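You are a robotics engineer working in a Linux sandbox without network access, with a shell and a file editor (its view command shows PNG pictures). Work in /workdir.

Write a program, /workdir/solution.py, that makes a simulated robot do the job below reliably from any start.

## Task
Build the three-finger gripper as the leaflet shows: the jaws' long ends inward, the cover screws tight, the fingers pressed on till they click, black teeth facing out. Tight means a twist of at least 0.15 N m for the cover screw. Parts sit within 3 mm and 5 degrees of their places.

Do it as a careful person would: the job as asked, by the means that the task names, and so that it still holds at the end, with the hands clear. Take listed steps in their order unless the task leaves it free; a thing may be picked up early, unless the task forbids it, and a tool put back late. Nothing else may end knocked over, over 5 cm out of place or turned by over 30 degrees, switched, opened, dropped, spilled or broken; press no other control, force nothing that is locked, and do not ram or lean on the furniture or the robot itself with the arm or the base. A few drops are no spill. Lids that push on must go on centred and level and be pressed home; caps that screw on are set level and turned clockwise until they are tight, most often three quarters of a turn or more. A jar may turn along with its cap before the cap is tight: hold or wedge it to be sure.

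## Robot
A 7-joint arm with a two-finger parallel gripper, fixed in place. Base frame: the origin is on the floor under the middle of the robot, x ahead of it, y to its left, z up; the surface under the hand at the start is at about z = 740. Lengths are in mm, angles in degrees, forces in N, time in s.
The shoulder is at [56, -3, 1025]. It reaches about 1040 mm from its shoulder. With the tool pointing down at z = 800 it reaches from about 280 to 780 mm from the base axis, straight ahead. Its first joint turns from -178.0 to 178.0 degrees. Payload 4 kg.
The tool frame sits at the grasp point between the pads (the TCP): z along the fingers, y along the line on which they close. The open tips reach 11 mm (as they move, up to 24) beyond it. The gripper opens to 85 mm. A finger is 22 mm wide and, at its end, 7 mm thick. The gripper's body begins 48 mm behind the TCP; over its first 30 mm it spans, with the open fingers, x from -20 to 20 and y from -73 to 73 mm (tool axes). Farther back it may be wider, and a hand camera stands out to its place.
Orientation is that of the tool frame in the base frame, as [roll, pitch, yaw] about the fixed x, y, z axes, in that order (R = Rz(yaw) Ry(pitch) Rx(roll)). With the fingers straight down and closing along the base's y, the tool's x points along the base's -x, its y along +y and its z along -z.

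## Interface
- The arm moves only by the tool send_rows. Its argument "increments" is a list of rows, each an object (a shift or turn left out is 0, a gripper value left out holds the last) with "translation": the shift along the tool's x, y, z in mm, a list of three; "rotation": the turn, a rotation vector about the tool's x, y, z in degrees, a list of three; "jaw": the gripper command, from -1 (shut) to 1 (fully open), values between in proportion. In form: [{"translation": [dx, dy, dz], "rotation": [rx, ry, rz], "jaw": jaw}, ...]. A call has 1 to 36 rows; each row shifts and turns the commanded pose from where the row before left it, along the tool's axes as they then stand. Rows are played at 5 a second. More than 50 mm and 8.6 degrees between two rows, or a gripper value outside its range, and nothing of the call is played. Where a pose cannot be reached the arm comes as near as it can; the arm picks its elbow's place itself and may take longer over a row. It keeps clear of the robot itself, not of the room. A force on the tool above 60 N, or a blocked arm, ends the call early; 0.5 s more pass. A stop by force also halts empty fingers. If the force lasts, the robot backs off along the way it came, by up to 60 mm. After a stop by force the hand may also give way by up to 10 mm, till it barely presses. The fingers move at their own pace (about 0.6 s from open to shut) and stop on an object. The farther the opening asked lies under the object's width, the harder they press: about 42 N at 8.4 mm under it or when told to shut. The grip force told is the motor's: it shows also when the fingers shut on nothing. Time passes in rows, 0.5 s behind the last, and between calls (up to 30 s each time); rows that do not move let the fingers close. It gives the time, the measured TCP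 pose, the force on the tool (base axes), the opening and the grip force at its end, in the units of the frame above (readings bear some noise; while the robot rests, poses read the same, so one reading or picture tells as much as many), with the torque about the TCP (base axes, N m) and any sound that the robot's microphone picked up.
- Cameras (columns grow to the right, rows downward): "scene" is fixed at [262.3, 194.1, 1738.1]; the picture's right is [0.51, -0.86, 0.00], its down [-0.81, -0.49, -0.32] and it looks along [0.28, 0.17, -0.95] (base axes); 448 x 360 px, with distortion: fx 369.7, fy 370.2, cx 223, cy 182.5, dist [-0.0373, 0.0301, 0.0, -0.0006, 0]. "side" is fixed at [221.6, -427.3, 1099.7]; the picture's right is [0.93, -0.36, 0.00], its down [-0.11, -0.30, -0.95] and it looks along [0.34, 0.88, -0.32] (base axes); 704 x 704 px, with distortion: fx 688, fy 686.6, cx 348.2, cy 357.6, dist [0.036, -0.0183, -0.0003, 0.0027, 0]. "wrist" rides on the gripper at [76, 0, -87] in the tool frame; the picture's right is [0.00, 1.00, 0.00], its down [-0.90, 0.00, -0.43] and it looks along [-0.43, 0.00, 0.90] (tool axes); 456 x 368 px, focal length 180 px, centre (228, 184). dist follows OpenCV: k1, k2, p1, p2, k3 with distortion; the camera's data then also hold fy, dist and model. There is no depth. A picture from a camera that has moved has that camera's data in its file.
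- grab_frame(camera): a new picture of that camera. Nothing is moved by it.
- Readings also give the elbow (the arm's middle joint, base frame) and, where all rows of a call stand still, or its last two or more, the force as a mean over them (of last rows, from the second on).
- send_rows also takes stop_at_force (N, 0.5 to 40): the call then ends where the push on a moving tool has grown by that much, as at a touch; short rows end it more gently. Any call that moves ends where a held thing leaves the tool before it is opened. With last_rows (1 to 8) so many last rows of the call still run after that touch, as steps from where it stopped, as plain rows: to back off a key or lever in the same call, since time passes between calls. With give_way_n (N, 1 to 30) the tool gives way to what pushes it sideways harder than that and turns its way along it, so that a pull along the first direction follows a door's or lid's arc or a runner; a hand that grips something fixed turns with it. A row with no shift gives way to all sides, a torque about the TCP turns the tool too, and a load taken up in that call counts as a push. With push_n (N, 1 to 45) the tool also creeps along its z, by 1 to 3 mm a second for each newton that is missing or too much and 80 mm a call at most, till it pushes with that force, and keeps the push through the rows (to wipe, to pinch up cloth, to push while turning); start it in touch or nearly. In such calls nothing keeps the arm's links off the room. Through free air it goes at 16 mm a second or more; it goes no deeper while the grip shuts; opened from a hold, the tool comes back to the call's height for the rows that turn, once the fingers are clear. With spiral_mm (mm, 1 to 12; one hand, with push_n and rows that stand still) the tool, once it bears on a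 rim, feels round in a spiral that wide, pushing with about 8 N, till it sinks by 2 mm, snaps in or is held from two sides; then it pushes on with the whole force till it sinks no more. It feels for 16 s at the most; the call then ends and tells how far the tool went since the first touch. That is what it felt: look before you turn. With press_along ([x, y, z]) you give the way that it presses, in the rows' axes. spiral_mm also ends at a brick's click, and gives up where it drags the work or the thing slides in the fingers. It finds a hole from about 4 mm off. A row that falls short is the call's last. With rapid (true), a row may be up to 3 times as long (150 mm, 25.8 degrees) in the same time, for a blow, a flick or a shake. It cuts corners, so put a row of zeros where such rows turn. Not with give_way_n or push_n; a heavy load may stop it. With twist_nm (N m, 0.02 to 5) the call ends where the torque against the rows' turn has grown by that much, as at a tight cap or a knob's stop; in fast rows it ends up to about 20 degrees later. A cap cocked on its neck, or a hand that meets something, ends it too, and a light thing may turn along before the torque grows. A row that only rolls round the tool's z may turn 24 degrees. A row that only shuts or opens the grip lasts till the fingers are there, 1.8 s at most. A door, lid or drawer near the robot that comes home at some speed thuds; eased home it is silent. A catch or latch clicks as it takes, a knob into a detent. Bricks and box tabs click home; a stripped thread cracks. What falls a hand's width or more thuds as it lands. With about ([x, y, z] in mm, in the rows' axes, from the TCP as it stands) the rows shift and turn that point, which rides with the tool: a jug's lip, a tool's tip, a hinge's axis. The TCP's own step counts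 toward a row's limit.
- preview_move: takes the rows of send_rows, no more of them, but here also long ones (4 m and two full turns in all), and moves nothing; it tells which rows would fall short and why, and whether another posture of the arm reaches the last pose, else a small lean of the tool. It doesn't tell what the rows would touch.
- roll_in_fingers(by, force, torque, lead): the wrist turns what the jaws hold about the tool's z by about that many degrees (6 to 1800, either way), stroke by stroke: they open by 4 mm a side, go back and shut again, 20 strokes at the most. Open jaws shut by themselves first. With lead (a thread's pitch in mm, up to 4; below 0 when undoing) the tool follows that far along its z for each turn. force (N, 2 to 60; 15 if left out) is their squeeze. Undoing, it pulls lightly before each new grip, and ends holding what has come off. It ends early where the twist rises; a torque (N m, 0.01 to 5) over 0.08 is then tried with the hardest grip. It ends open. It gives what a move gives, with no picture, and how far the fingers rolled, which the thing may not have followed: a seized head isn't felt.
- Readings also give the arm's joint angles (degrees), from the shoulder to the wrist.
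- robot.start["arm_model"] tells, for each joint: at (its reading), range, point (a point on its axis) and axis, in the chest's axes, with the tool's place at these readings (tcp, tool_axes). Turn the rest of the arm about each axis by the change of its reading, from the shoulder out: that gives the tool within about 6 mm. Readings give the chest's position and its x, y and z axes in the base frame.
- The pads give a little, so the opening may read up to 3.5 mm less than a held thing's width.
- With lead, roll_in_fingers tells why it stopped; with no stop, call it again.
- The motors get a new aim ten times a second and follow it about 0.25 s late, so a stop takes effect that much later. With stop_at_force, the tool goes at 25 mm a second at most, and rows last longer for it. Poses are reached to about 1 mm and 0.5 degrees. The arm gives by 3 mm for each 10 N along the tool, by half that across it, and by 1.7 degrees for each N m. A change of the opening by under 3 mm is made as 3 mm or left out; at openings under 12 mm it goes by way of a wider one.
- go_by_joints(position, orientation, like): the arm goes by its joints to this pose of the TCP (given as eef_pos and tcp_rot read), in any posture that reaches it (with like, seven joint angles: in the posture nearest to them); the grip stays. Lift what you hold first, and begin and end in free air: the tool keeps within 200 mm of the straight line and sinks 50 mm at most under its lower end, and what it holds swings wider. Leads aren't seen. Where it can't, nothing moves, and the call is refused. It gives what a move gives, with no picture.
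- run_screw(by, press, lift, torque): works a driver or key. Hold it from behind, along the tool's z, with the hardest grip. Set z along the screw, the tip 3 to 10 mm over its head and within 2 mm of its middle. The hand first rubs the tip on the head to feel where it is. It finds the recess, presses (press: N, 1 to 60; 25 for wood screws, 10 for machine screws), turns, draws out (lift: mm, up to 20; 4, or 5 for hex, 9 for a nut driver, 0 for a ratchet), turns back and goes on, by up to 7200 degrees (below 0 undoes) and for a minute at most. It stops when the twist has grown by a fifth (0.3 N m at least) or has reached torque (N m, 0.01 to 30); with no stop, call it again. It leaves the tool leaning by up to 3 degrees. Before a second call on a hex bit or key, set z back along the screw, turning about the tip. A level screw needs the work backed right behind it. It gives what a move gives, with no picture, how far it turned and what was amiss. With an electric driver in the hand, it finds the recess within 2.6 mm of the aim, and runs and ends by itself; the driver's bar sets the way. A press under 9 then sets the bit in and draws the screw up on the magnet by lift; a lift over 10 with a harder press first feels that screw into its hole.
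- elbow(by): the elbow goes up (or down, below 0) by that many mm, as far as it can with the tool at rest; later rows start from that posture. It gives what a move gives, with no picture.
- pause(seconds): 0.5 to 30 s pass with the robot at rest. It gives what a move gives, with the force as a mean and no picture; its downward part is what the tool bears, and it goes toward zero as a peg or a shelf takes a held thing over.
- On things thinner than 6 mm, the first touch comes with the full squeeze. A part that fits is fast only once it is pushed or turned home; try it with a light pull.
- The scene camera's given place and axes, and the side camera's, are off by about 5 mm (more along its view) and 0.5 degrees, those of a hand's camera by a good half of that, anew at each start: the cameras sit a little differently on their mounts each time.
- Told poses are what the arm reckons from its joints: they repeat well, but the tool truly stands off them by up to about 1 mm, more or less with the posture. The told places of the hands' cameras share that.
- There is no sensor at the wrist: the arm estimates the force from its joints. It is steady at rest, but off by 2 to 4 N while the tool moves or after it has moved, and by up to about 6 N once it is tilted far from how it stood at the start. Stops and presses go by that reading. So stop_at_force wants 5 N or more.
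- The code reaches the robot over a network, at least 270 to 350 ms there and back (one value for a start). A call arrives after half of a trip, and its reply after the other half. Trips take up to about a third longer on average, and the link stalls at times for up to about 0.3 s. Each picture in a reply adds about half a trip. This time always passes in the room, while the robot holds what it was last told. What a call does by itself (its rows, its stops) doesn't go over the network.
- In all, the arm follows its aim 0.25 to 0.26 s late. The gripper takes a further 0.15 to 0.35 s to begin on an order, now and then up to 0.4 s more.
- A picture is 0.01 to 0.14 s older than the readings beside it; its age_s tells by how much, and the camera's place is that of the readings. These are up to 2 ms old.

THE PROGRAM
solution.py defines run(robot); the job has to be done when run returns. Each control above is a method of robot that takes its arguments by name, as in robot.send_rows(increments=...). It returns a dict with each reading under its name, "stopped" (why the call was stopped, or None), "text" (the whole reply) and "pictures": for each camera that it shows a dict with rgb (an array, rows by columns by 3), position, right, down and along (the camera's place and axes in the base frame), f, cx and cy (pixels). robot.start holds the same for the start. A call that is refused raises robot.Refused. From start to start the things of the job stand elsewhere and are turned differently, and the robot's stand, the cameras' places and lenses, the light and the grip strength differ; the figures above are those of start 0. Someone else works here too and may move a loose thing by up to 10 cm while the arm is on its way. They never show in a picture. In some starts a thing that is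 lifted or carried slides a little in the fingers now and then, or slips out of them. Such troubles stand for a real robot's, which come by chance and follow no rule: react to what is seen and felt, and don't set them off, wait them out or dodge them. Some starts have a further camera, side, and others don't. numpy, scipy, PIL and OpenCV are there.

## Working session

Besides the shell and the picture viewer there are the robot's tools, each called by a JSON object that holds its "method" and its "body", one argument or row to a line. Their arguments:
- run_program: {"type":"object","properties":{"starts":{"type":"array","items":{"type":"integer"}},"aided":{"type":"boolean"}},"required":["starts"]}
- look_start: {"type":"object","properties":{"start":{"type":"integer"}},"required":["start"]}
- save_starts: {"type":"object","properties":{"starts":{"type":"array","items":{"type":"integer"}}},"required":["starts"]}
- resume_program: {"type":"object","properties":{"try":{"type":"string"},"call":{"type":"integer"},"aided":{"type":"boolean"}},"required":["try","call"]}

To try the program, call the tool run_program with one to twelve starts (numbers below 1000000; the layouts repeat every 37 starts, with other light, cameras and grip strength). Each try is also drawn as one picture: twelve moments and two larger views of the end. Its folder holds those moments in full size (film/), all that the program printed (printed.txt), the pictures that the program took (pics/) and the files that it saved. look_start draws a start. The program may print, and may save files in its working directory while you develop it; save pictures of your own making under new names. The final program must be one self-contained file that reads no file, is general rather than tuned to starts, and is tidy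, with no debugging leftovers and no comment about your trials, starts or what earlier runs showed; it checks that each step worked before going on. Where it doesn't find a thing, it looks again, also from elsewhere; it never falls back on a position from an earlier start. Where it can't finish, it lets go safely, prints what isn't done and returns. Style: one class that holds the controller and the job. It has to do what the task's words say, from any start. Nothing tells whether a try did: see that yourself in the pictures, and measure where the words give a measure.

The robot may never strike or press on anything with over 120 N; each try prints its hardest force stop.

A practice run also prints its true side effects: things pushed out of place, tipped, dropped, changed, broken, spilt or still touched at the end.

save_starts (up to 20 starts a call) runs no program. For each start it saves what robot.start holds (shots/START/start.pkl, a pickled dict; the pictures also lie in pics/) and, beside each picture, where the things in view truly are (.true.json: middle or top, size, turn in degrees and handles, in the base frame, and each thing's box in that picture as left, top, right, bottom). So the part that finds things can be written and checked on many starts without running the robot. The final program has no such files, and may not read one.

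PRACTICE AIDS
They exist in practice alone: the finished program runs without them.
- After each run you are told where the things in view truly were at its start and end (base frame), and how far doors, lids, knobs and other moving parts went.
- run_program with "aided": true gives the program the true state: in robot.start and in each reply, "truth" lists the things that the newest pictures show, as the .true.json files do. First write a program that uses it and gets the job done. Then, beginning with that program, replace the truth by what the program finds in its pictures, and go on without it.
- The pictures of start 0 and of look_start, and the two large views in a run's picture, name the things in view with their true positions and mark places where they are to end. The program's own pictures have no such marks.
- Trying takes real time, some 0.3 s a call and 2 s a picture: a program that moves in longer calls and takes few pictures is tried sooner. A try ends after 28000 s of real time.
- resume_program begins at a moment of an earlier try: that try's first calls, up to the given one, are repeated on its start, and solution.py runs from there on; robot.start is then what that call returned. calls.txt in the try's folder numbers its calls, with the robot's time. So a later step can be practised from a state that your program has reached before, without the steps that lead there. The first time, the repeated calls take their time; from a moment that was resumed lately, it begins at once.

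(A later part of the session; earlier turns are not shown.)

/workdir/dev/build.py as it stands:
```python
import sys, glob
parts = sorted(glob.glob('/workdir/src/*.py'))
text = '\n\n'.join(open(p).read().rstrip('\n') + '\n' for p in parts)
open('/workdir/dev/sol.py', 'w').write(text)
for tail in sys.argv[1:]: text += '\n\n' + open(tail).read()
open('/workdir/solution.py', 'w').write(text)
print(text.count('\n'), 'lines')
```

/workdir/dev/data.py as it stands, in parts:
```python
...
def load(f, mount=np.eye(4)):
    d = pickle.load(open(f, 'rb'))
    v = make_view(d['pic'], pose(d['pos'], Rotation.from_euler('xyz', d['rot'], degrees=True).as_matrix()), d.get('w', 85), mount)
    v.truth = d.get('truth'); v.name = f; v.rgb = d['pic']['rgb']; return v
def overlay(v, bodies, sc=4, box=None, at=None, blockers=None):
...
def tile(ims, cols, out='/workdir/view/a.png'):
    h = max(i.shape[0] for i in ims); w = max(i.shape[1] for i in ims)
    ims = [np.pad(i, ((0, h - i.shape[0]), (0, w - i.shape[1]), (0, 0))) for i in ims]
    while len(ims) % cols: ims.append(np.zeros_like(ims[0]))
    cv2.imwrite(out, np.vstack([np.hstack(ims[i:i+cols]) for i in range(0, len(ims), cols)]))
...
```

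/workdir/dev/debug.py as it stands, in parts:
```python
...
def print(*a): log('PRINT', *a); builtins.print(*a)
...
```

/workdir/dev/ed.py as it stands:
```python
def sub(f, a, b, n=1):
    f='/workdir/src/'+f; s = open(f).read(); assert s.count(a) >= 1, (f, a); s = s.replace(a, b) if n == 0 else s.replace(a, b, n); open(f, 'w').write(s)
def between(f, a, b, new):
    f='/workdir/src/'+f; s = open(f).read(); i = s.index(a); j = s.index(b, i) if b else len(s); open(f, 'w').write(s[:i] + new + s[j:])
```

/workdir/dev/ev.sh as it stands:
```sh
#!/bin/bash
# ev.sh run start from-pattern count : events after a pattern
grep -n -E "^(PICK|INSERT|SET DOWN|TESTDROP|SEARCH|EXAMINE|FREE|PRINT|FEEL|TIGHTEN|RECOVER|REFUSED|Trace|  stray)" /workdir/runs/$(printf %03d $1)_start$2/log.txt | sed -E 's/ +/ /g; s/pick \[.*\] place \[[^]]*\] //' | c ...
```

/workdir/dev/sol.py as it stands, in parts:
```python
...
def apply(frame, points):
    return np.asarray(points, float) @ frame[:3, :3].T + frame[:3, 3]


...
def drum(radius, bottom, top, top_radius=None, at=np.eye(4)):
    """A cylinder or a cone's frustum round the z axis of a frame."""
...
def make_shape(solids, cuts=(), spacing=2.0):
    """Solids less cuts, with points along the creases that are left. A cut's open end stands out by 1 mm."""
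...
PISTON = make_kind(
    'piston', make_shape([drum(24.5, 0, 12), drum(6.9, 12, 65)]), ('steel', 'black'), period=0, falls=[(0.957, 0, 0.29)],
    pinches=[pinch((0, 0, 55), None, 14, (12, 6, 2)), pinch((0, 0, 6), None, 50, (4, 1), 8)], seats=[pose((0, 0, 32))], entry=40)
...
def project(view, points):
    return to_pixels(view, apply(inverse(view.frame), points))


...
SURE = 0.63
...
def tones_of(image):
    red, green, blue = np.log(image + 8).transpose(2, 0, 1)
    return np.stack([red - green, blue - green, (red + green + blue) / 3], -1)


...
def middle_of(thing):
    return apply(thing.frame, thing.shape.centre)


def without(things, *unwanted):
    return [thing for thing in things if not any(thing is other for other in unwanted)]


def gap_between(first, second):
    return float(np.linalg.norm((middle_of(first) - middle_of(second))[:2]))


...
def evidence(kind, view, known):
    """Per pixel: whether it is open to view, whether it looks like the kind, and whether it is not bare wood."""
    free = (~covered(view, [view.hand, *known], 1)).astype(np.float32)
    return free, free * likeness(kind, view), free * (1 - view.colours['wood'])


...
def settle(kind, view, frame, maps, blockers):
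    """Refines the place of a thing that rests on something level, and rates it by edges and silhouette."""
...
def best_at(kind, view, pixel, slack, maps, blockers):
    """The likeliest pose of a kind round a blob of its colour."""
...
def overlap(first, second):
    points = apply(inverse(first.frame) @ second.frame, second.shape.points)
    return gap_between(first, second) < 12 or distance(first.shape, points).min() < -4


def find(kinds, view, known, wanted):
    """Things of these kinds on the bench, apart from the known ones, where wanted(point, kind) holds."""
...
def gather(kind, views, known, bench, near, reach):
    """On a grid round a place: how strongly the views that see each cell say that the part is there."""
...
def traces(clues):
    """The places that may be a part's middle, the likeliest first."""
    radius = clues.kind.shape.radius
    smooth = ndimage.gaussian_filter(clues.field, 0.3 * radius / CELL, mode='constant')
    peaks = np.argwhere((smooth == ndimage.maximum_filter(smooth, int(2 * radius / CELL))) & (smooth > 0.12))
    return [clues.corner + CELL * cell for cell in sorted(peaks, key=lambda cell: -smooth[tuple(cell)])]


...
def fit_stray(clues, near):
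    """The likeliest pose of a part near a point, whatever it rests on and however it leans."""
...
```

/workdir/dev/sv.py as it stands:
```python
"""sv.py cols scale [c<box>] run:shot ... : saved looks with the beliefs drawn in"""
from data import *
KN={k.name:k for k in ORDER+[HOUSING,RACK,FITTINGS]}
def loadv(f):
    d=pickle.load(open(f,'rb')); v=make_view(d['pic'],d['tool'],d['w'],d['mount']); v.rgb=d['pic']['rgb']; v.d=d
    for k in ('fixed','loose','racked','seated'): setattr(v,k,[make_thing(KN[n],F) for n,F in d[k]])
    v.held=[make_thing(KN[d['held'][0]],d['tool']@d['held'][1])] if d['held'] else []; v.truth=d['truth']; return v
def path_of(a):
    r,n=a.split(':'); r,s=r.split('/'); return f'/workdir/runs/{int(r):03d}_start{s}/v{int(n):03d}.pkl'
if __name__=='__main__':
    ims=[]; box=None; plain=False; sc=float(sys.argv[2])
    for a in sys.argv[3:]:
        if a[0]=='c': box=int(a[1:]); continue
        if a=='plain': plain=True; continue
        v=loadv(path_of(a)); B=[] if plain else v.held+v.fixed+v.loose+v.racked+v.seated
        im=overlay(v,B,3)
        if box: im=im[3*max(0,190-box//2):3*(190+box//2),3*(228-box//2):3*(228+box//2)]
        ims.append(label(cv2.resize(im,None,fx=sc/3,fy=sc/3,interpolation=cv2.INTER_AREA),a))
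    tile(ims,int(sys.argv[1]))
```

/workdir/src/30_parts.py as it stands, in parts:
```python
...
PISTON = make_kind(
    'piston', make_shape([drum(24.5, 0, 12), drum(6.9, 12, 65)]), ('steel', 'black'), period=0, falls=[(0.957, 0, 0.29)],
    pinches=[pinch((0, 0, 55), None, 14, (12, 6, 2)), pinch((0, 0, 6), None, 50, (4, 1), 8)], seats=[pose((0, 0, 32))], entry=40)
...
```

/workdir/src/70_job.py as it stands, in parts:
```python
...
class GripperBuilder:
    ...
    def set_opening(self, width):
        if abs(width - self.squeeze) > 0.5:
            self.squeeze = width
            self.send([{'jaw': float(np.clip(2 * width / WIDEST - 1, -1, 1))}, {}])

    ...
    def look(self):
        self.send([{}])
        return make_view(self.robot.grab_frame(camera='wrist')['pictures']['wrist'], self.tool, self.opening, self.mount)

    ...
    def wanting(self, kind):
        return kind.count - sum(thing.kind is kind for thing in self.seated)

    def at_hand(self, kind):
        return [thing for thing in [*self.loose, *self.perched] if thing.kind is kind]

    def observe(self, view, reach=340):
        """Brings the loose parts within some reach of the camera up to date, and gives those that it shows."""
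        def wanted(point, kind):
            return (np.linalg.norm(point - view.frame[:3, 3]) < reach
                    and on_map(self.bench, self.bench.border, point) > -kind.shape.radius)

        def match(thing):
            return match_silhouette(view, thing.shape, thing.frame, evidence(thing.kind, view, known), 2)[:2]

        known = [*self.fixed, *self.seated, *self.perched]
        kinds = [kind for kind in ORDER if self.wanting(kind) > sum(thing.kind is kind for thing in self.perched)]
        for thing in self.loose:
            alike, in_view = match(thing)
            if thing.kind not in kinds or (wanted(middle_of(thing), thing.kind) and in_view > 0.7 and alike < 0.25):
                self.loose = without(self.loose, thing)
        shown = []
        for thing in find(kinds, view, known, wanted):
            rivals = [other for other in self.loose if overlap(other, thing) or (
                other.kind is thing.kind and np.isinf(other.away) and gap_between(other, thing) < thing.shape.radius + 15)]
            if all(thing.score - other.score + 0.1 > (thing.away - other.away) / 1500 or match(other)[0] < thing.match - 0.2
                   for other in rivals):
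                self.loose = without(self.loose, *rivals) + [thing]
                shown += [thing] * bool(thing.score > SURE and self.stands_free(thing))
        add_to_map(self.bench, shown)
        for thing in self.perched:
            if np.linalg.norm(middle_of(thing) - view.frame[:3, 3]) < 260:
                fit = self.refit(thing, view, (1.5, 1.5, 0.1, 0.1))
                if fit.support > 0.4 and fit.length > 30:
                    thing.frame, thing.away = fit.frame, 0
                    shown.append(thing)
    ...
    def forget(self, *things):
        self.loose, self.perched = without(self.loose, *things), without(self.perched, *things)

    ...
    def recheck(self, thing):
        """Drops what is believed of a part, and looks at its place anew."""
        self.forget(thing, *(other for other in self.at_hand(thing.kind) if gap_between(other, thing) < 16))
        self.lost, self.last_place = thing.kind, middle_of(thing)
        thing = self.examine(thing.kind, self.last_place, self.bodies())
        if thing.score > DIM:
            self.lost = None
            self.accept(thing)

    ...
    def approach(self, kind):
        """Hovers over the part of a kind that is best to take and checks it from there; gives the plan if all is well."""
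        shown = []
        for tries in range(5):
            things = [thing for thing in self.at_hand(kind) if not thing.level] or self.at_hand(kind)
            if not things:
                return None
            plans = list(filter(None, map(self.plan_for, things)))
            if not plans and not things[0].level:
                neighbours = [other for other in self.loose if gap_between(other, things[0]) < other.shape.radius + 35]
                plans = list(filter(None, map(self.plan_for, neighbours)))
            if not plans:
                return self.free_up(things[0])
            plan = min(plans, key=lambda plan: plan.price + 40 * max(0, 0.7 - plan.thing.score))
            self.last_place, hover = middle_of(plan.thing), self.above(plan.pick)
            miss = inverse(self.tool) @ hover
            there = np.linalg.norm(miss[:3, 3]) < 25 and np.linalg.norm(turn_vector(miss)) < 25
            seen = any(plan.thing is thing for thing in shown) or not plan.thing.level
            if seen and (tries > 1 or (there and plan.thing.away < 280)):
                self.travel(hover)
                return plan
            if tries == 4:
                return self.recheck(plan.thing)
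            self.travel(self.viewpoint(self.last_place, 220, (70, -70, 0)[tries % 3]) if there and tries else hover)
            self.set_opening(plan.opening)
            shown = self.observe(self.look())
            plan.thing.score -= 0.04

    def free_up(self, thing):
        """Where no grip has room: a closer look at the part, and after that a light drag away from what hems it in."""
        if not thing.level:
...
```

View /workdir/view/a.png

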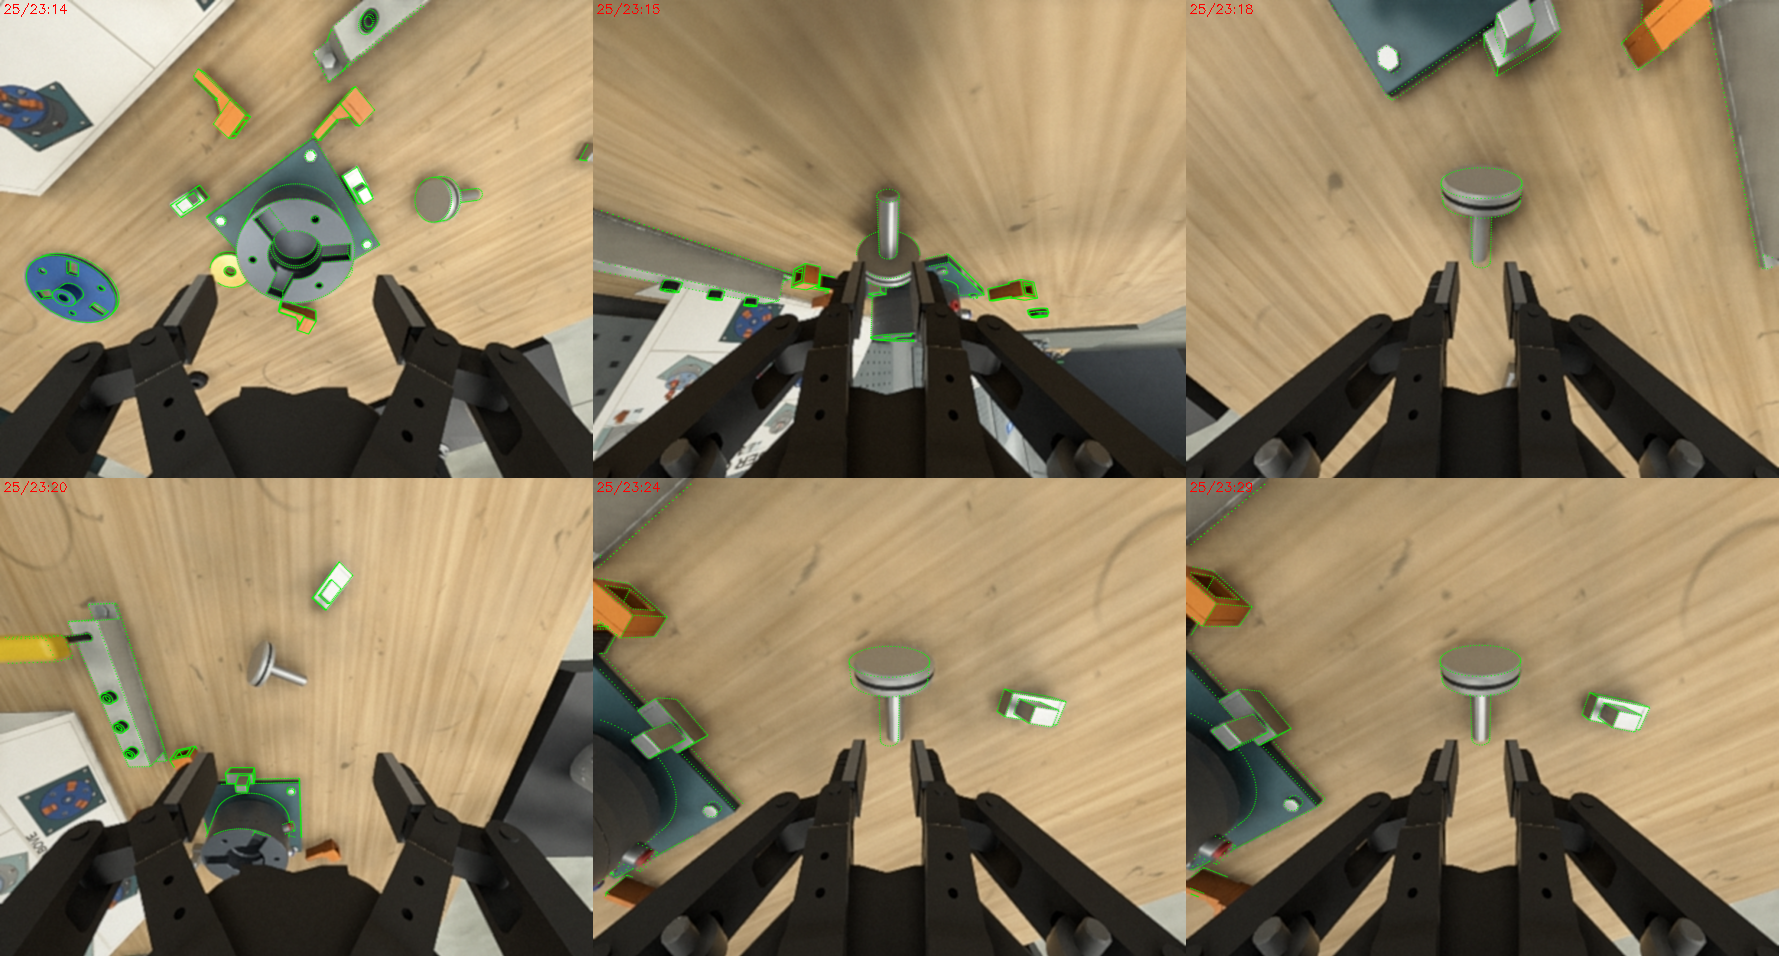

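```bash
cd /workdir/dev && cat data.py | head -40; cat > c1.py <<'E'
from sv import *
import sys
for a in sys.argv[1:]:
    v=loadv(path_of(a)); known=v.fixed+v.racked+v.seated
    for x in v.loose:
        if x.kind is PISTON:
            maps=evidence(PISTON,v,known); t=settle(PISTON,v,x.frame,maps,known)
            # underside
            g=np.array([(r*np.cos(q),r*np.sin(q),0) for r in (5,10,15,20) for q in np.arange(0,6.2,0.5)])
            px=project(v,apply(t.frame,g)).round().astype(int); T=tones_of(v.image)
            warm=T[(T[...,2]>4.4)&(T[...,1]<-0.1)&(np.abs(T[...,0]-0.12)<0.16)]; T=T-np.median(warm,0)
            print(a,'match %.2f sup %.2f inview %.2f'%(t.match,2*t.score-t.match,t.in_view),'tones',T[px[:,1],px[:,0]].mean(0).round(2),T[px[:,1],px[:,0]].std(0).round(2), 'wood share',v.colours['wood'][px[:,1],px[:,0]].mean().round(2))
E
OMP_NUM_THREADS=1 python3 c1.py 25/23:15 25/23:18 25/23:19 25/23:24 25/23:29 25/23:30
```

```text
import sys, glob, pickle, os
sys.path.insert(0, '/workdir/dev')
from sol import *
np.set_printoptions(precision=2, suppress=True, linewidth=170)
RUNS = sorted(glob.glob('/workdir/runs/013_*') + glob.glob('/workdir/runs/014_*'))
def load(f, mount=np.eye(4)):
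    d = pickle.load(open(f, 'rb'))
    v = make_view(d['pic'], pose(d['pos'], Rotation.from_euler('xyz', d['rot'], degrees=True).as_matrix()), d.get('w', 85), mount)
    v.truth = d.get('truth'); v.name = f; v.rgb = d['pic']['rgb']; return v
def overlay(v, bodies, sc=4, box=None, at=None, blockers=None):
    im = cv2.resize(v.rgb[:, :, ::-1], None, fx=sc, fy=sc, interpolation=cv2.INTER_CUBIC); allp = []
    for b in bodies:
        p, d = seen_edges(v, b.shape, b.frame, [o for o in (bodies if blockers is None else blockers) if o is not b]); px = project(v, apply(b.frame, p)); allp.append(px)
        for q in (px + 0.5) * sc - 0.5: cv2.circle(im, tuple(np.round(q * 8).astype(int)), 6 if sc > 2 else 3, (0, 255, 0), -1, cv2.LINE_AA, 3)
    if box is None: return im
    c = project(v, apply(bodies[0].frame, bodies[0].shape.centre) if at is None else np.array(at, float)).astype(int)
    lo = np.clip(c - box // 2, 0, np.array(v.size[::-1]) - box); hi = lo + box
    return im[lo[1]*sc:hi[1]*sc, lo[0]*sc:hi[0]*sc].copy()
def tile(ims, cols, out='/workdir/view/a.png'):
    h = max(i.shape[0] for i in ims); w = max(i.shape[1] for i in ims)
    ims = [np.pad(i, ((0, h - i.shape[0]), (0, w - i.shape[1]), (0, 0))) for i in ims]
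    while len(ims) % cols: ims.append(np.zeros_like(ims[0]))
    cv2.imwrite(out, np.vstack([np.hstack(ims[i:i+cols]) for i in range(0, len(ims), cols)]))
def label(im, text): cv2.putText(im, text, (3, 13), 0, 0.42, (0, 0, 255), 1); return im
25/23:15 match 0.61 sup 0.53 inview 0.67 tones [-0.08  0.13 -0.47] [0.05 0.07 0.3 ] wood share 0.07
25/23:18 match 0.88 sup 0.42 inview 1.00 tones [-0.06  0.12 -0.25] [0.01 0.   0.01] wood share 0.0
25/23:24 match 0.68 sup 0.28 inview 1.00 tones [-0.04  0.08 -0.25] [0.   0.01 0.01] wood share 0.42
25/23:29 match 0.71 sup 0.37 inview 1.00 tones [-0.04  0.07 -0.25] [0.01 0.01 0.01] wood share 0.45
25/23:30 match 0.76 sup 0.54 inview 1.00 tones [-0.04  0.08 -0.32] [0.01 0.01 0.02] wood share 0.47
```

```bash
cd /workdir/dev && cat ed.py; sed -i 's/falls=\[(0.957, 0, 0.29)\]/falls=[(0.947, 0, 0.322)]/' ../src/30_parts.py && python3 build.py >/dev/null && cat > c2.py <<'E'
from sv import *
import sys
ims=[]
for a in sys.argv[1:]:
    v=loadv(path_of(a)); known=v.fixed+v.racked+v.seated
    t=[t for t in v.truth if 'piston' in t['name']]
    F=find([PISTON],v,known,lambda p,k: True)
    maps=evidence(PISTON,v,known)
    px=project(v,np.array(t[0]['centre'],float))
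    x=best_at(PISTON,v,px,15,maps,known)
    print(a,[round(f.score,2) for f in F], x and ('match %.2f sup %.2f'%(x.match,2*x.score-x.match), middle_of(x)), t[0]['centre'], t[0]['tilt'])
    if x: ims.append(overlay(v,[x],5,110))
tile(ims,3)
E
OMP_NUM_THREADS=1 python3 c2.py 25/23:14 25/23:15 25/23:18 25/23:20 25/23:21 25/23:24 25/23:29 25/23:30 25/23:26
```

```text
def sub(f, a, b, n=1):
    f='/workdir/src/'+f; s = open(f).read(); assert s.count(a) >= 1, (f, a); s = s.replace(a, b) if n == 0 else s.replace(a, b, n); open(f, 'w').write(s)
def between(f, a, b, new):
    f='/workdir/src/'+f; s = open(f).read(); i = s.index(a); j = s.index(b, i) if b else len(s); open(f, 'w').write(s[:i] + new + s[j:])
25/23:14 [np.float32(0.69)] ('match 0.86 sup 0.39', array([507.7 , -75.67, 757.  ])) [508.0, -74.0, 757.0] 109
25/23:15 [] ('match 0.48 sup 0.26', array([500.26, -88.85, 757.  ])) [508.0, -74.0, 757.0] 109
25/23:18 [np.float32(0.57)] ('match 0.85 sup 0.37', array([508.74, -73.99, 757.  ])) [508.0, -74.0, 757.0] 109
25/23:20 [np.float32(0.62)] ('match 0.73 sup 0.52', array([ 512.85, -145.21,  757.  ])) [514.0, -145.0, 757.0] 109
25/23:21 [np.float32(0.56)] ('match 0.72 sup 0.49', array([ 513.11, -145.48,  757.  ])) [514.0, -145.0, 757.0] 109
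25/23:24 [] ('match 0.67 sup 0.28', array([ 514.68, -143.66,  757.  ])) [514.0, -145.0, 757.0] 109
25/23:29 [] ('match 0.69 sup 0.24', array([ 514.53, -144.53,  757.  ])) [514.0, -145.0, 757.0] 109
25/23:30 [np.float32(0.53)] ('match 0.71 sup 0.34', array([ 514.28, -143.37,  757.  ])) [514.0, -145.0, 757.0] 109
25/23:26 [np.float32(0.54)] ('match 0.67 sup 0.42', array([ 514.12, -143.35,  757.  ])) [514.0, -145.0, 757.0] 109
```

View /workdir/view/a.png

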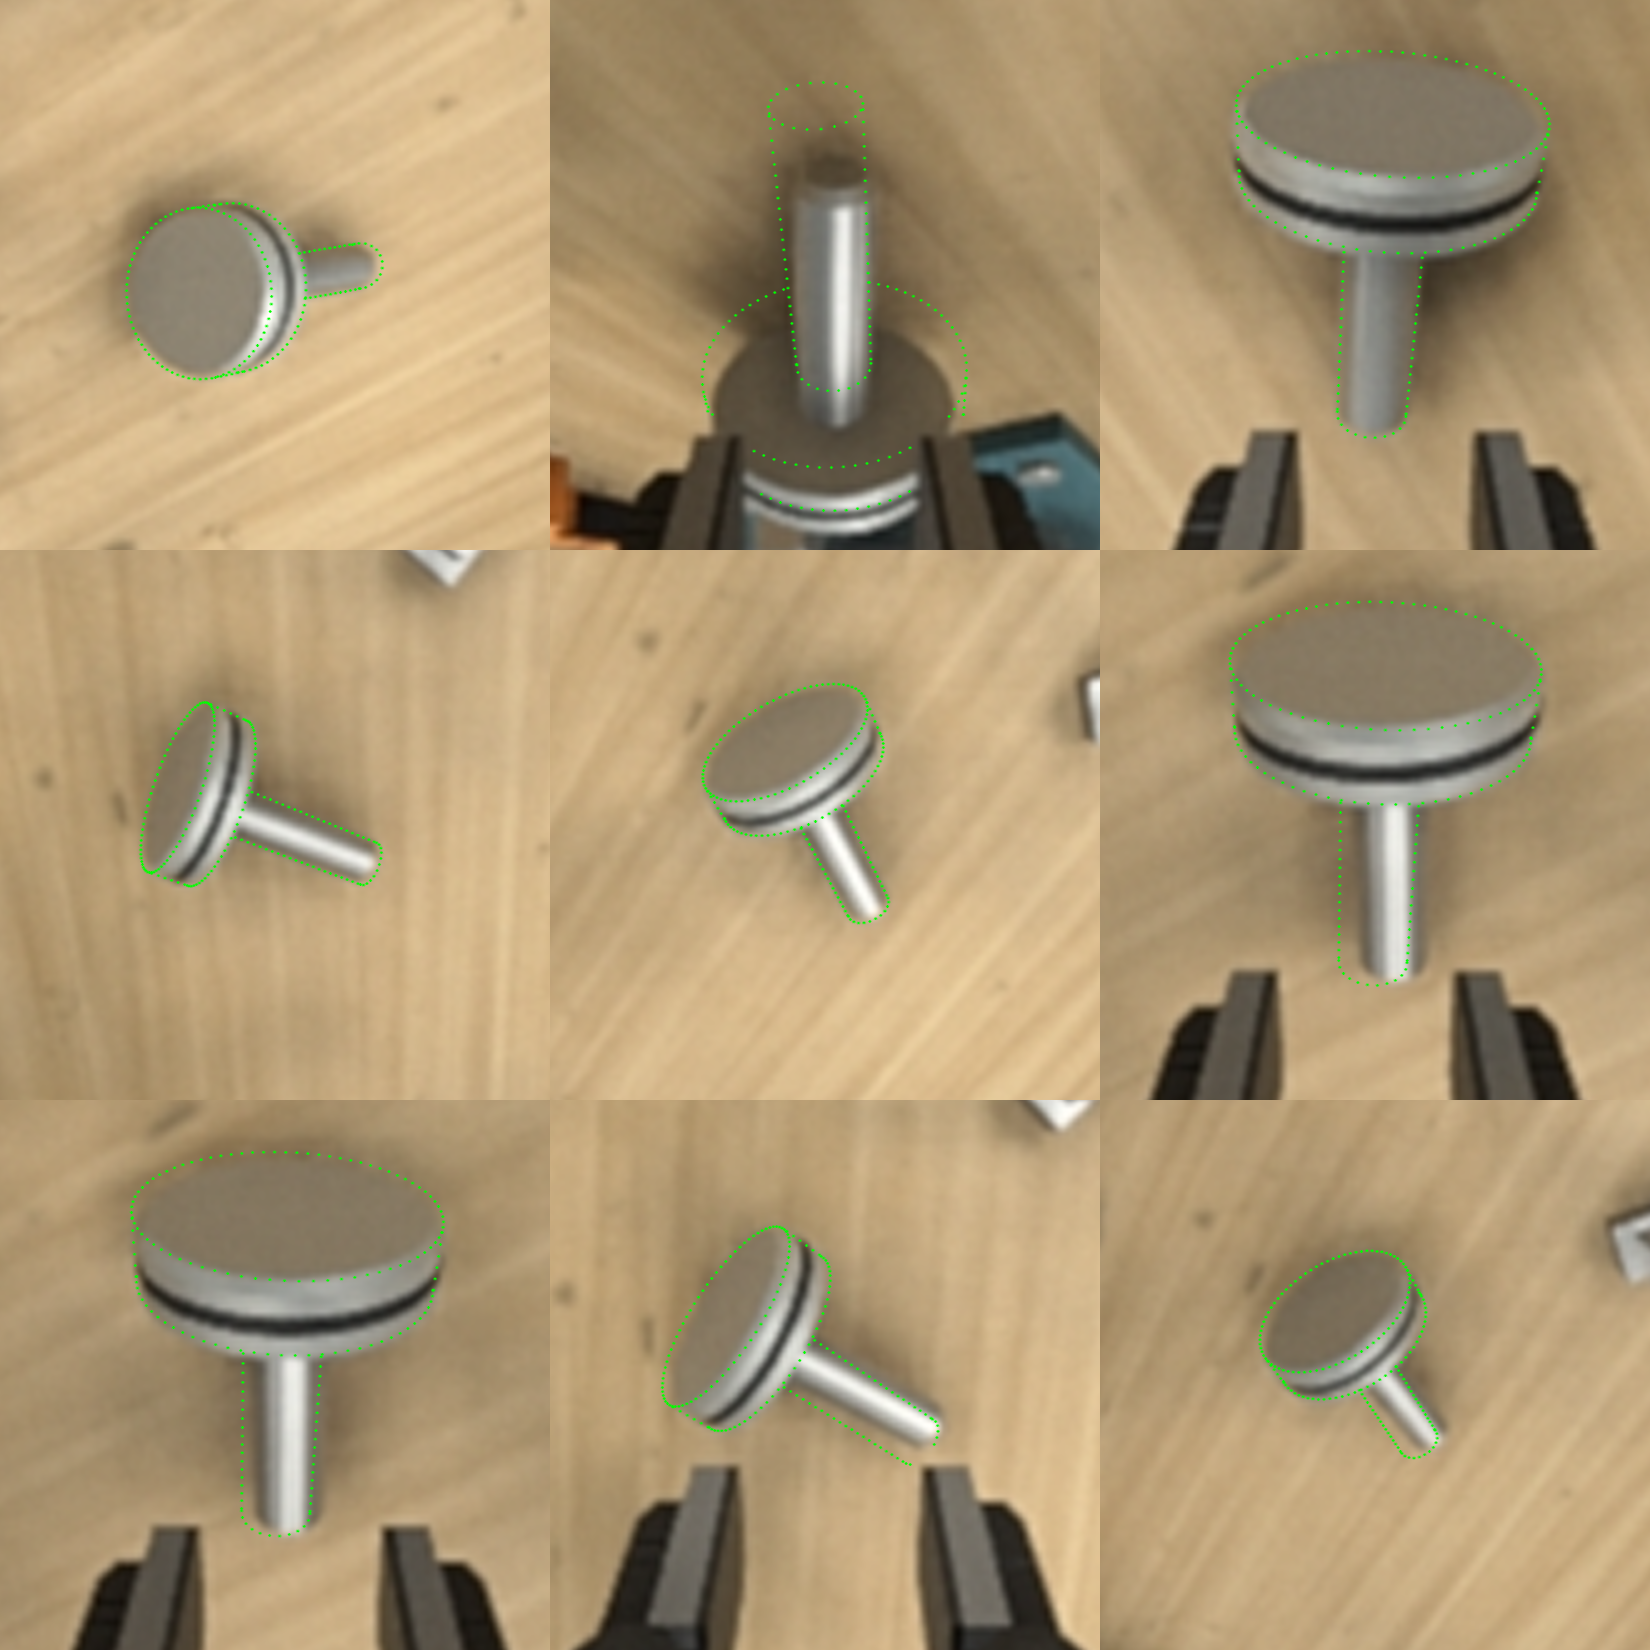

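```bash
cd /workdir/dev && cat > c3.py <<'E'
from sv import *
import sys
V=[loadv(path_of(a)) for a in ['25/23:14','25/23:18','25/23:20','25/23:21','25/23:24','25/23:29','25/23:30','25/23:26','25/23:11','25/2:11','25/5:11','25/9:11']]
v=V[4]; print([(f.kind.name,round(f.score,2),round(f.match,2),middle_of(f)) for f in find(ORDER,v,v.fixed+v.racked,lambda p,k: np.linalg.norm(p-v.frame[:3,3])<340)])
for r,a,b in [(0,0,0),(24.9,4.5,7.5),(24.9,4.8,7.2),(24.9,5,7),(25.2,4.8,7.2),(24.7,4.6,7.4)]:
    PISTON.shape=make_shape([drum(24.5,0,12),drum(6.9,12,65)]+([drum(r,a,b)] if r else []))
    out=[]
    for v in V:
        known=v.fixed+v.racked+v.seated; t=[t for t in v.truth if 'piston' in t['name']]
        x=best_at(PISTON,v,project(v,np.array(t[0]['centre'],float)),15,evidence(PISTON,v,known),known)
        out.append('%.2f/%.1f'%(x.score,np.linalg.norm(middle_of(x)-t[0]['centre'])))
    print(r,a,b,*out)
E
OMP_NUM_THREADS=1 python3 c3.py
```

```text
[('jaw', np.float32(0.78), np.float32(0.84), array([ 457.62, -228.94,  757.  ])), ('jaw', np.float32(0.51), np.float32(0.69), array([ 516.43, -143.76,  748.9 ]))]
0 0 0 0.63/1.7 0.61/0.7 0.62/1.2 0.60/1.0 0.47/1.5 0.46/0.7 0.52/1.7 0.54/1.7 0.86/1.0 0.88/0.6 0.88/0.5 0.87/0.6
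24.9 4.5 7.5 0.69/1.5 0.69/0.7 0.69/1.3 0.60/3.9 0.52/1.7 0.53/1.7 0.54/1.7 0.60/3.2 0.81/1.1 0.83/0.7 0.85/0.5 0.80/0.7
24.9 4.8 7.2 0.66/1.8 0.68/0.7 0.67/1.3 0.65/1.2 0.51/1.7 0.52/1.7 0.58/1.9 0.58/3.2 0.79/1.2 0.83/0.6 0.85/0.5 0.78/0.9
24.9 5 7 0.67/2.0 0.66/0.6 0.65/1.3 0.64/1.3 0.50/1.6 0.51/1.6 0.56/1.6 0.59/1.2 0.78/1.3 0.81/0.5 0.85/0.5 0.78/1.4
25.2 4.8 7.2 0.67/1.6 0.68/0.6 0.67/1.2 0.66/1.1 0.52/1.8 0.52/1.7 0.58/1.8 0.61/1.0 0.82/1.0 0.85/0.7 0.86/0.5 0.82/0.6
24.7 4.6 7.4 0.68/1.7 0.69/0.9 0.68/1.4 0.66/1.3 0.52/1.7 0.53/1.7 0.58/2.1 0.59/3.2 0.80/1.3 0.83/0.5 0.84/0.5 0.81/0.7
```

```bash
cd /workdir/dev && python3 - <<'E'
from ed import *
sub('30_parts.py', """    'piston', make_shape([drum(24.5, 0, 12), drum(6.9, 12, 65)]), ('steel', 'black'), period=0, falls=[(0.947, 0, 0.322)],
""", """    'piston', make_shape([drum(24.5, 0, 12), drum(25, 4.6, 7.4), drum(6.9, 12, 65)]), ('steel', 'black'),
    period=0, falls=[(0.947, 0, 0.322)],
""")
between('70_job.py', "            if all(thing.score - other.score + 0.1", "                self.loose = without(self.loose, *rivals)", """            if all(beats(thing, other) for other in rivals):
""")
sub('70_job.py', """        known = [*self.fixed, *self.seated, *self.perched]
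        kinds =""", """        def beats(thing, other):
            better = thing.score - other.score + 0.1 > (thing.away - other.away) / 1500
            return (better and (thing.kind is other.kind or thing.score > SURE)) or match(other)[0] < thing.match - 0.2

        known = [*self.fixed, *self.seated, *self.perched]
        kinds =""")
sub('70_job.py', """            shown = self.observe(self.look())
            plan.thing.score -= 0.04
""", """            shown = self.observe(self.look())
            plan.thing.score -= 0.04
            if len(self.at_hand(plan.thing.kind)) < min(count, self.wanting(plan.thing.kind)):
                return self.recheck(plan.thing)
""")
sub('70_job.py', """            self.set_opening(plan.opening)
            shown = self.observe(self.look())""", """            self.set_opening(plan.opening)
            count = len(self.at_hand(plan.thing.kind))
            shown = self.observe(self.look())""")
sub('70_job.py', """        self.forget(thing, *(other for other in self.at_hand(thing.kind) if gap_between(other, thing) < 16))
""", """        self.forget(thing, *(other for other in self.at_hand(thing.kind) if gap_between(other, thing) < 16),
                    *(other for other in self.loose if overlap(other, thing)))
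""")
E
python3 build.py >/dev/null; cat > c4.py <<'E'
from sv import *
import time
b=Record(**pickle.load(open('/workdir/runs/025_start23/bench.dat','rb')))
for ns in ([20,21,22,23],[25,26,27,28],[24,29,30,26,27]):
    V=[loadv(path_of(f'25/23:{n}')) for n in ns]; v=V[0]
    known=v.fixed+v.racked+v.seated+[x for x in v.loose if np.linalg.norm(middle_of(x)-(514,-145,757))>30]
    t=time.time(); c=gather(PISTON,V,known,b,np.array([514,-145,757.]),80); T=traces(c); print(T[:3])
    x=fit_stray(c,T[0]); print(middle_of(x),x.score,np.degrees(np.arccos(x.frame[2,2])),time.time()-t)
E
OMP_NUM_THREADS=1 python3 c4.py
```

```text
[array([ 527., -153.,  767.])]
[ 513.44 -145.63  758.5 ] 0.49425018 103.57963754807558 8.068422794342041
[array([ 524., -153.,  764.])]
[ 512.58 -144.97  757.76] 0.5858718 107.79117977080251 4.4064953327178955
[array([ 524., -153.,  764.])]
[ 513.08 -145.13  755.48] 0.5243136432305061 109.16716076835789 9.163155317306519
```

```bash
cd /workdir/dev && for s in 0 1 3 4 6 7 8 10 25 28 31 34; do [ -d ../runs/023_start$s ] && echo "== $s" && W=170 ./ev.sh 23 $s | grep -A3 -E "PICK (piston|cone).*tilt(10|17|18|9)" | grep -E "PICK|PRINT|TEST" | head -12; done; ls ../runs | grep 023
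```

```text
== 1
== 3
200:PICK piston@[647.4 -86.9 757.5] y161 tilt107 score 0.71 standing price 19.5 w14/26/26 true [647.0, -87.0, 757.0] y63.0 tilt109 err[0.4 0.1 0.5]
231:PICK piston@[ 523.8 -261. 772.5] y0 tilt0 score 0.89 seated price 0.2 w14/26/26 true [524.0, -261.0, 772.0] y-20.0 tilt0 err[-0.2 0. 0.5]
== 4
== 6
179:PICK cone@[520.3 424.4 747. ] y-0 tilt180 score 0.81 lying price 18.5 w38/50/50 true [520.0, 424.0, 747.0] y112.0 tilt180 err[0.3 0.4 0. ]
503:PICK cone@[394.4 419.4 747. ] y-0 tilt180 score 0.81 standing price 25.4 w38/50/50 true [395.0, 419.0, 747.0] y-125.0 tilt180 err[-0.6 0.4 0. ]
534:PICK cone@[424.7 429.4 747. ] y-1 tilt180 score 0.66 standing price 26.4 w38/50/50 true [427.0, 428.0, 747.0] y100.0 tilt180 err[-2.3 1.4 0. ]
564:PICK cone@[408.1 404.7 747. ] y-0 tilt180 score 0.79 standing price 27.3 w38/50/50 true [408.0, 404.0, 747.0] y-87.0 tilt180 err[0.1 0.7 0. ]
594:PICK cone@[397.3 411.7 747. ] y-0 tilt180 score 0.67 standing price 28.7 w38/50/50 true [399.0, 409.0, 747.0] y159.0 tilt180 err[-1.7 2.7 0. ]
626:PICK cone@[387.1 388.6 747. ] y-0 tilt180 score 0.80 standing price 29.5 w38/50/50 true [388.0, 388.0, 747.0] y-5.0 tilt180 err[-0.9 0.6 0. ]
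657:PICK cone@[396.4 410.1 747. ] y-0 tilt180 score 0.68 standing price 30.7 w38/50/50 true [398.0, 408.0, 747.0] y-125.0 tilt180 err[-1.6 2.1 0. ]
689:PICK cone@[389.1 387.8 747. ] y-0 tilt180 score 0.79 standing price 31.5 w38/50/50 true [390.0, 387.0, 747.0] y69.0 tilt180 err[-0.9 0.8 0. ]
719:PICK cone@[397.3 410.6 747. ] y-0 tilt180 score 0.67 standing price 32.7 w38/50/50 true [399.0, 408.0, 747.0] y-50.0 tilt180 err[-1.7 2.6 0. ]
751:PICK cone@[387. 390.3 747. ] y-0 tilt180 score 0.80 standing price 33.5 w38/50/50 true [387.0, 390.0, 747.0] y147.0 tilt180 err[0. 0.3 0. ]
782:PICK cone@[402.4 410.6 747. ] y-1 tilt180 score 0.69 standing price 34.7 w38/50/50 true [404.0, 408.0, 747.0] y28.0 tilt180 err[-1.6 2.6 0. ]
814:PICK cone@[392.3 384.4 747. ] y-0 tilt180 score 0.79 standing price 35.5 w38/50/50 true [393.0, 383.0, 747.0] y-145.0 tilt180 err[-0.7 1.4 0. ]
== 8
128:PICK piston@[724.3 218.4 761.5] y-179 tilt97 score 0.67 lying price 20.5 w14/26/26 true [725.0, 218.0, 762.0] y-94.0 tilt97 err[-0.7 0.4 -0.5]
166:PICK piston@[320. 448.2 757.5] y-37 tilt107 score 0.74 standing price 15.6 w14/26/26 true [321.0, 448.0, 757.0] y39.0 tilt109 err[-1. 0.2 0.5]
193:PICK piston@[326.4 445.4 772.5] y0 tilt0 score 0.88 seated price 0.2 w14/26/26 true [327.0, 445.0, 772.0] y-49.0 tilt0 err[-0.6 0.4 0.5]
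== 25
94:PICK piston@[ 694.9 -240.6 757.5] y-136 tilt107 score 0.69 standing price 17.3 w14/26/26 true [694.0, -239.0, 757.0] y130.0 tilt109 err[ 0.9 -1.6 0.5]
124:PICK piston@[553.3 -23.3 772.5] y-0 tilt0 score 0.83 seated price 0.2 w14/26/26 true [553.0, -23.0, 772.0] y37.0 tilt0 err[ 0.3 -0.3 0.5]
== 31
== 34
023_start1
023_start11
023_start13
023_start25
023_start3
023_start31
023_start34
023_start4
023_start6
023_start8
```

```bash
cd /workdir/dev && grep -n -E "TESTDROP|PICK" ../runs/023_start6/log.txt | head -8 | cut -c1-150; sed -n 135,180p ../runs/023_start6/log.txt | cut -c1-120; sed -n 503,520p ../runs/023_start6/log.txt | cut -c1-220
```

```text
63:PICK piston@[381.1 424.6 772.5] y0 tilt0 score 0.86 seated price 0.2 w14/26/26 pick [ 48.1 570.5 806.8  -3.   -0.    0. ] place [ 27.6 648.9 838.8 
73:TESTDROP piston [-93.5  72.7 153.4]
90:PICK piston@[417.2 403.7 772.5] y0 tilt0 score 0.87 seated price 0.2 w14/26/26 pick [ 44.1 580.5 806.8 -44.   -0.    0. ] place [ 27.6 648.9 838.8 
117:PICK gland ring@[454.3 641.4 744. ] y0 tilt0 score 0.85 seated price 4.3 w55/67/67 pick [ 54.7 790.6 763.9   5.3  10.    0. ] place [ 27.5 653.4 8
152:PICK cone@[481.4 426.8 747. ] y-0 tilt0 score 0.81 seated price 0.9 w38/50/50 pick [ 41.6 643.4 765.5   3.4  -0.    0. ] place [ 27.6 648.9 837.5 
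162:TESTDROP cone [-20.3  33.8 136.2]
179:PICK cone@[520.3 424.4 747. ] y-0 tilt180 score 0.81 lying price 18.5 w38/50/50 pick [ 39.4 665.1 769.6 -24.5  20.   -0. ] place [ 49.6 575.2 773.
503:PICK cone@[394.4 419.4 747. ] y-0 tilt180 score 0.81 standing price 25.4 w38/50/50 pick [ 48.4 576.4 764.5 -93.4  60.   -0. ] place [ 49.8 559.6 7
   #90 t208 send2  [581.2 301.5 835.6] [-12.   10.1  -0. ] F [-1.6  0.8 -0.6] w 67.3 q [ -7.  81.  45. -24.]  
   #91 t210 send6  [580.9 300.6 860.5] [-12.   10.1  -0. ] F [-0.9  0.6 -2.1] w 67.3 q [ -7.  80.  48. -23.]  
   #92 t212 send3  [581.3 301.  885.6] [-12.1  10.1  -0. ] F [-0.1  0.6 -0.4] w 67.3 q [ -7.  78.  52. -22.]  
   #93 t213 send2  [581.1 301.  885.3] [-12.   10.1  -0. ] F [-0.1  0.6 -0.3] w 20.9 q [ -7.  78.  52. -22.]  
   #94 t215 send6  [575.1 300.7 876.2] [-0.1 -0.4 -0.2] F [-0.6  0.4  0.6] w 20.9 q [-12.  65.  68.  -9.]  
   #95 t218 send6 {'stop_at_force': 14} [575.3 300.8 838. ] [-0.2 -0.2  0.2] F [ 0.4 -1.5  0.1] w 20.9 q [-11.  68.  62.
   #96 t220 send4 {'stop_at_force': 10} [574.9 300.9 829.1] [0.3 0.2 0. ] F [-0.6 -0.9  0.1] w 20.9 q [-11.  70.  60.  -
   #97 t221 send4 {'stop_at_force': 7.5} [575.2 300.5 824.4] [-0.2  0.3  0. ] F [-0.9  0.4 -1.1] w 20.9 q [-11.  70.  60
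   #98 t224 send9 {'stop_at_force': 6} [575.5 300.  821.8] [-0.1 -0.1 -0.2] F [-0.5  0.  -0.9] w 20.9 q [-11.  69.  60. 
FEEL 0.1
   #99 t226 send5  [575.1 300.2 875.8] [-0.2 -0.1 -0.2] F [ 0.3  0.9 -2.4] w 20.9 q [-11.  66.  67.  -9.]  
   #100 t230 send10  [481.8 427.6 810.8] [ 3.4 -0.1  0.1] F [-1.3  0.2 -0.9] w 20.9 q [-14.  69.  60.  -9.]  
   #101 t232 send2  [481.7 427.7 810.8] [ 3.4 -0.1  0.1] F [-1.4  0.2 -0.8] w 49.7 q [-14.  69.  60.  -9.]  
   #102 t232 send1  [481.7 427.7 810.8] [ 3.4 -0.1  0.1] F [-1.4  0.2 -0.9] w 49.7 q [-14.  69.  60.  -9.]  
  look 20
  observe 20 0.7s ['cone 0.81'] loose 9
   #104 t236 send4  [481.5 426.6 810.3] [ 3.5 -0.1  0.1] F [-0.8  0.7 -0.4] w 49.7 q [-14.  69.  60.  -9.]  
PICK cone@[481.4 426.8 747. ] y-0 tilt0 score 0.81 seated price 0.9 w38/50/50 pick [ 41.6 643.4 765.5   3.4  -0.    0. ]
   #105 t239 send5 {'stop_at_force': 16} [481.1 426.2 779.5] [ 3.5  0.2 -0.3] F [-1.   0.6 -0.2] w 49.7 q [-13.  71.  55
   #106 t240 send4 {'stop_at_force': 12} [481.4 426.8 769.5] [ 3.4 -0.1  0.1] F [ 0.   2.  -1.6] w 49.7 q [-14.  70.  55
   #107 t242 send4 {'stop_at_force': 9.5} [481.7 427.6 765.3] [ 3.4 -0.1  0.1] F [-0.4  2.1 -0.9] w 49.7 q [-13.  70.  5
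   #108 t244 send2  [481.6 427.5 766.2] [ 3.4 -0.1  0.1] F [-1.3  2.7  0. ] w 37.4 q [-13.  70.  55.  -9.]  
   #109 t245 send1  [481.4 427.3 766.2] [ 3.4 -0.1  0.1] F [-1.7  2.3  0.6] w 37.4 q [-13.  70.  55.  -9.]  
  look 21
  grip pick sup 0.54 shift [ 0.1 -0.2 -0.2] turn [ 0. -0. -0.] cone@[481.3 427.5 747.9] y-135 tilt0 true [481.0, 427.0, 
INSERT cone [575.1 300.6 812. ] tool [575.1 300.4 837.3]
   #111 t248 send12  [554.8 334.4 876.2] [ 3.1 -0.1  0.1] F [-1.3  0.8 -0.5] w 54.0 q [-12.  66.  67.  -6.]  
TESTDROP cone [-20.3  33.8 136.2]
PRINT Setback: test drop.
RECOVER
   #112 t250 send3  [554.8 334.4 901.4] [ 3.1 -0.1  0.1] F [-1.3  0.2 -1.9] w 54.0 q [-12.  64.  71.  -6.]  
SEARCH cone
   #113 t252 send2  [554.9 334.3 901.3] [ 3.1 -0.1  0.1] F [-1.2  0.1 -1.8] w 85.0 q [-12.  64.  71.  -6.]  
   #114 t255 send14  [598.3 268.6 927.2] [-77.8  -0.2   0.4] F [ 0.6 -0.4 -1.6] w 85.0 q [  8.  61.  74. -76.]  
   #115 t256 send1  [598.2 268.7 927.1] [-77.8  -0.2   0.4] F [ 0.6 -0.5 -1.7] w 85.0 q [  8.  61.  74. -76.]  
  look 22
  refit screw [ 0.1  0.   0.  -0. ] sup 0.87 len 54
  observe 22 2.6s ['jaw 0.86', 'fing 0.84', 'jaw 0.82', 'cone 0.81', 'jaw 0.79', 'scre 1.00'] loose 9
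   #117 t267 send16  [512.9 422.2 812.9] [-24.4  19.9  -0.4] F [-2.4  1.3 -1.2] w 85.0 q [  1.  88.  32. -49.]  
   #118 t268 send2  [513.  422.2 813.1] [-24.4  19.9  -0.4] F [-2.3  1.4 -1.2] w 50.0 q [  1.  88.  32. -49.]  
   #119 t269 send1  [513.  422.2 813.1] [-24.4  19.9  -0.4] F [-2.3  1.5 -1.1] w 50.0 q [  1.  88.  32. -49.]  
  look 23
  observe 23 0.7s ['cone 0.81'] loose 9
   #121 t275 send4  [513.2 422.6 815.3] [-24.6  20.1   0.1] F [-0.5  1.  -2.5] w 50.0 q [  1.  88.  31. -48.]  
PICK cone@[520.3 424.4 747. ] y-0 tilt180 score 0.81 lying price 18.5 w38/50/50 pick [ 39.4 665.1 769.6 -24.5  20.   -0.
   #122 t277 send5 {'stop_at_force': 16} [514.3 422.3 782.8] [-24.5  20.1   0.1] F [-0.8  2.2 -2.1] w 50.0 q [  2.  89. 
PICK cone@[394.4 419.4 747. ] y-0 tilt180 score 0.81 standing price 25.4 w38/50/50 pick [ 48.4 576.4 764.5 -93.4  60.   -0. ] place [ 49.8 559.6 789.2 130.2 -60.   -0. ] true [395.0, 419.0, 747.0] y-125.0 tilt180 err[-0.
   #374 t878 send5 {'stop_at_force': 16} [382.7 430.9 779. ] [-93.5  59.8  -0.1] F [-2.2  0.3 -2.2] w 50.0 q [  15.   60.   85. -135.]  
   #375 t879 send4 {'stop_at_force': 12} [382.6 430.7 768.2] [-93.4  59.8  -0.1] F [-2.2  1.3 -1.6] w 50.0 q [  15.   59.   85. -136.]  
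   #376 t881 send4 {'stop_at_force': 9.5} [383.2 430.9 764.8] [-93.2  60.2   0. ] F [-2.6 -0.1 -2.1] w 50.0 q [  15.   59.   85. -136.]  
   #377 t883 send2  [383.2 431.  764.9] [-93.2  60.2   0.1] F [-2.3 -0.2 -1.6] w 37.4 q [  15.   59.   85. -136.]  
   #378 t884 send1  [383.2 431.  764.9] [-93.2  60.2   0.1] F [-2.4 -0.2 -1.6] w 37.4 q [  15.   59.   85. -136.]  
  look 100
  grip pick sup 0.59 shift [-0.3 -0.   0. ] turn [-0.  0.  0.] cone@[394.8 419.6 747.2] y-45 tilt180 true [395.0, 419.0, 747.0] y-125.0 tilt180 err[-0.2  0.6  0.2]
SET DOWN
   #380 t892 send36  [365.7 428.5 818.6] [ 74.1 -30.4   0.3] F [-2.1 -0.9 -3.7] w 37.4 q [-41.  69.  90.  26.]  
   #381 t896 send13  [360.2 427.4 833.8] [130.8 -59.8   0.8] F [-4.   1.1 -4.7] w 37.4 q [-32. 109.  84.  22.]  
   #382 t898 elbo0 {'by': 300} [360.6 427.7 834.4] [130.6 -60.    0.7] F [-2.   1.5 -3.5] w 37.4 q [-15. 109.  71.  21.]  {'out of reach, approached as far as the arm can': 'row 1'}
   #383 t899 send1  [360.7 427.7 834.1] [130.6 -60.    0.7] F [-2.   1.4 -3.6] w 37.4 q [-15. 109.  71.  21.]  
  look 101
  grip check sup 0.81 0.81 0.38 0.13 0.08 0.16 shift [0.1 0.1 0. ] turn [0. 0. 0.] cone@[384.2 427.7 828.9] y-1 tilt60 true [385.0, 428.0, 829.0] y85.0 tilt60 err[-0.8 -0.3 -0.1]
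   #385 t902 send6 {'stop_at_force': 13} [360.8 427.  801. ] [129.9 -60.   -0.2] F [-2.3  1.6 -2.9] w 37.4 q [-14. 109.  71.  16.]  
   #386 t903 send4 {'stop_at_force': 9} [361.3 426.9 792.1] [129.8 -60.   -0.3] F [-1.9  2.4 -3.5] w 37.4 q [-14. 108.  71.  16.]  
   #387 t905 send5 {'stop_at_force': 6.5} [361.3 428.2 787.2] [130.4 -59.9  -0.2] F [-2.   1.9 -3.5] w 37.4 q [-14. 109.  70.  15.]  
```

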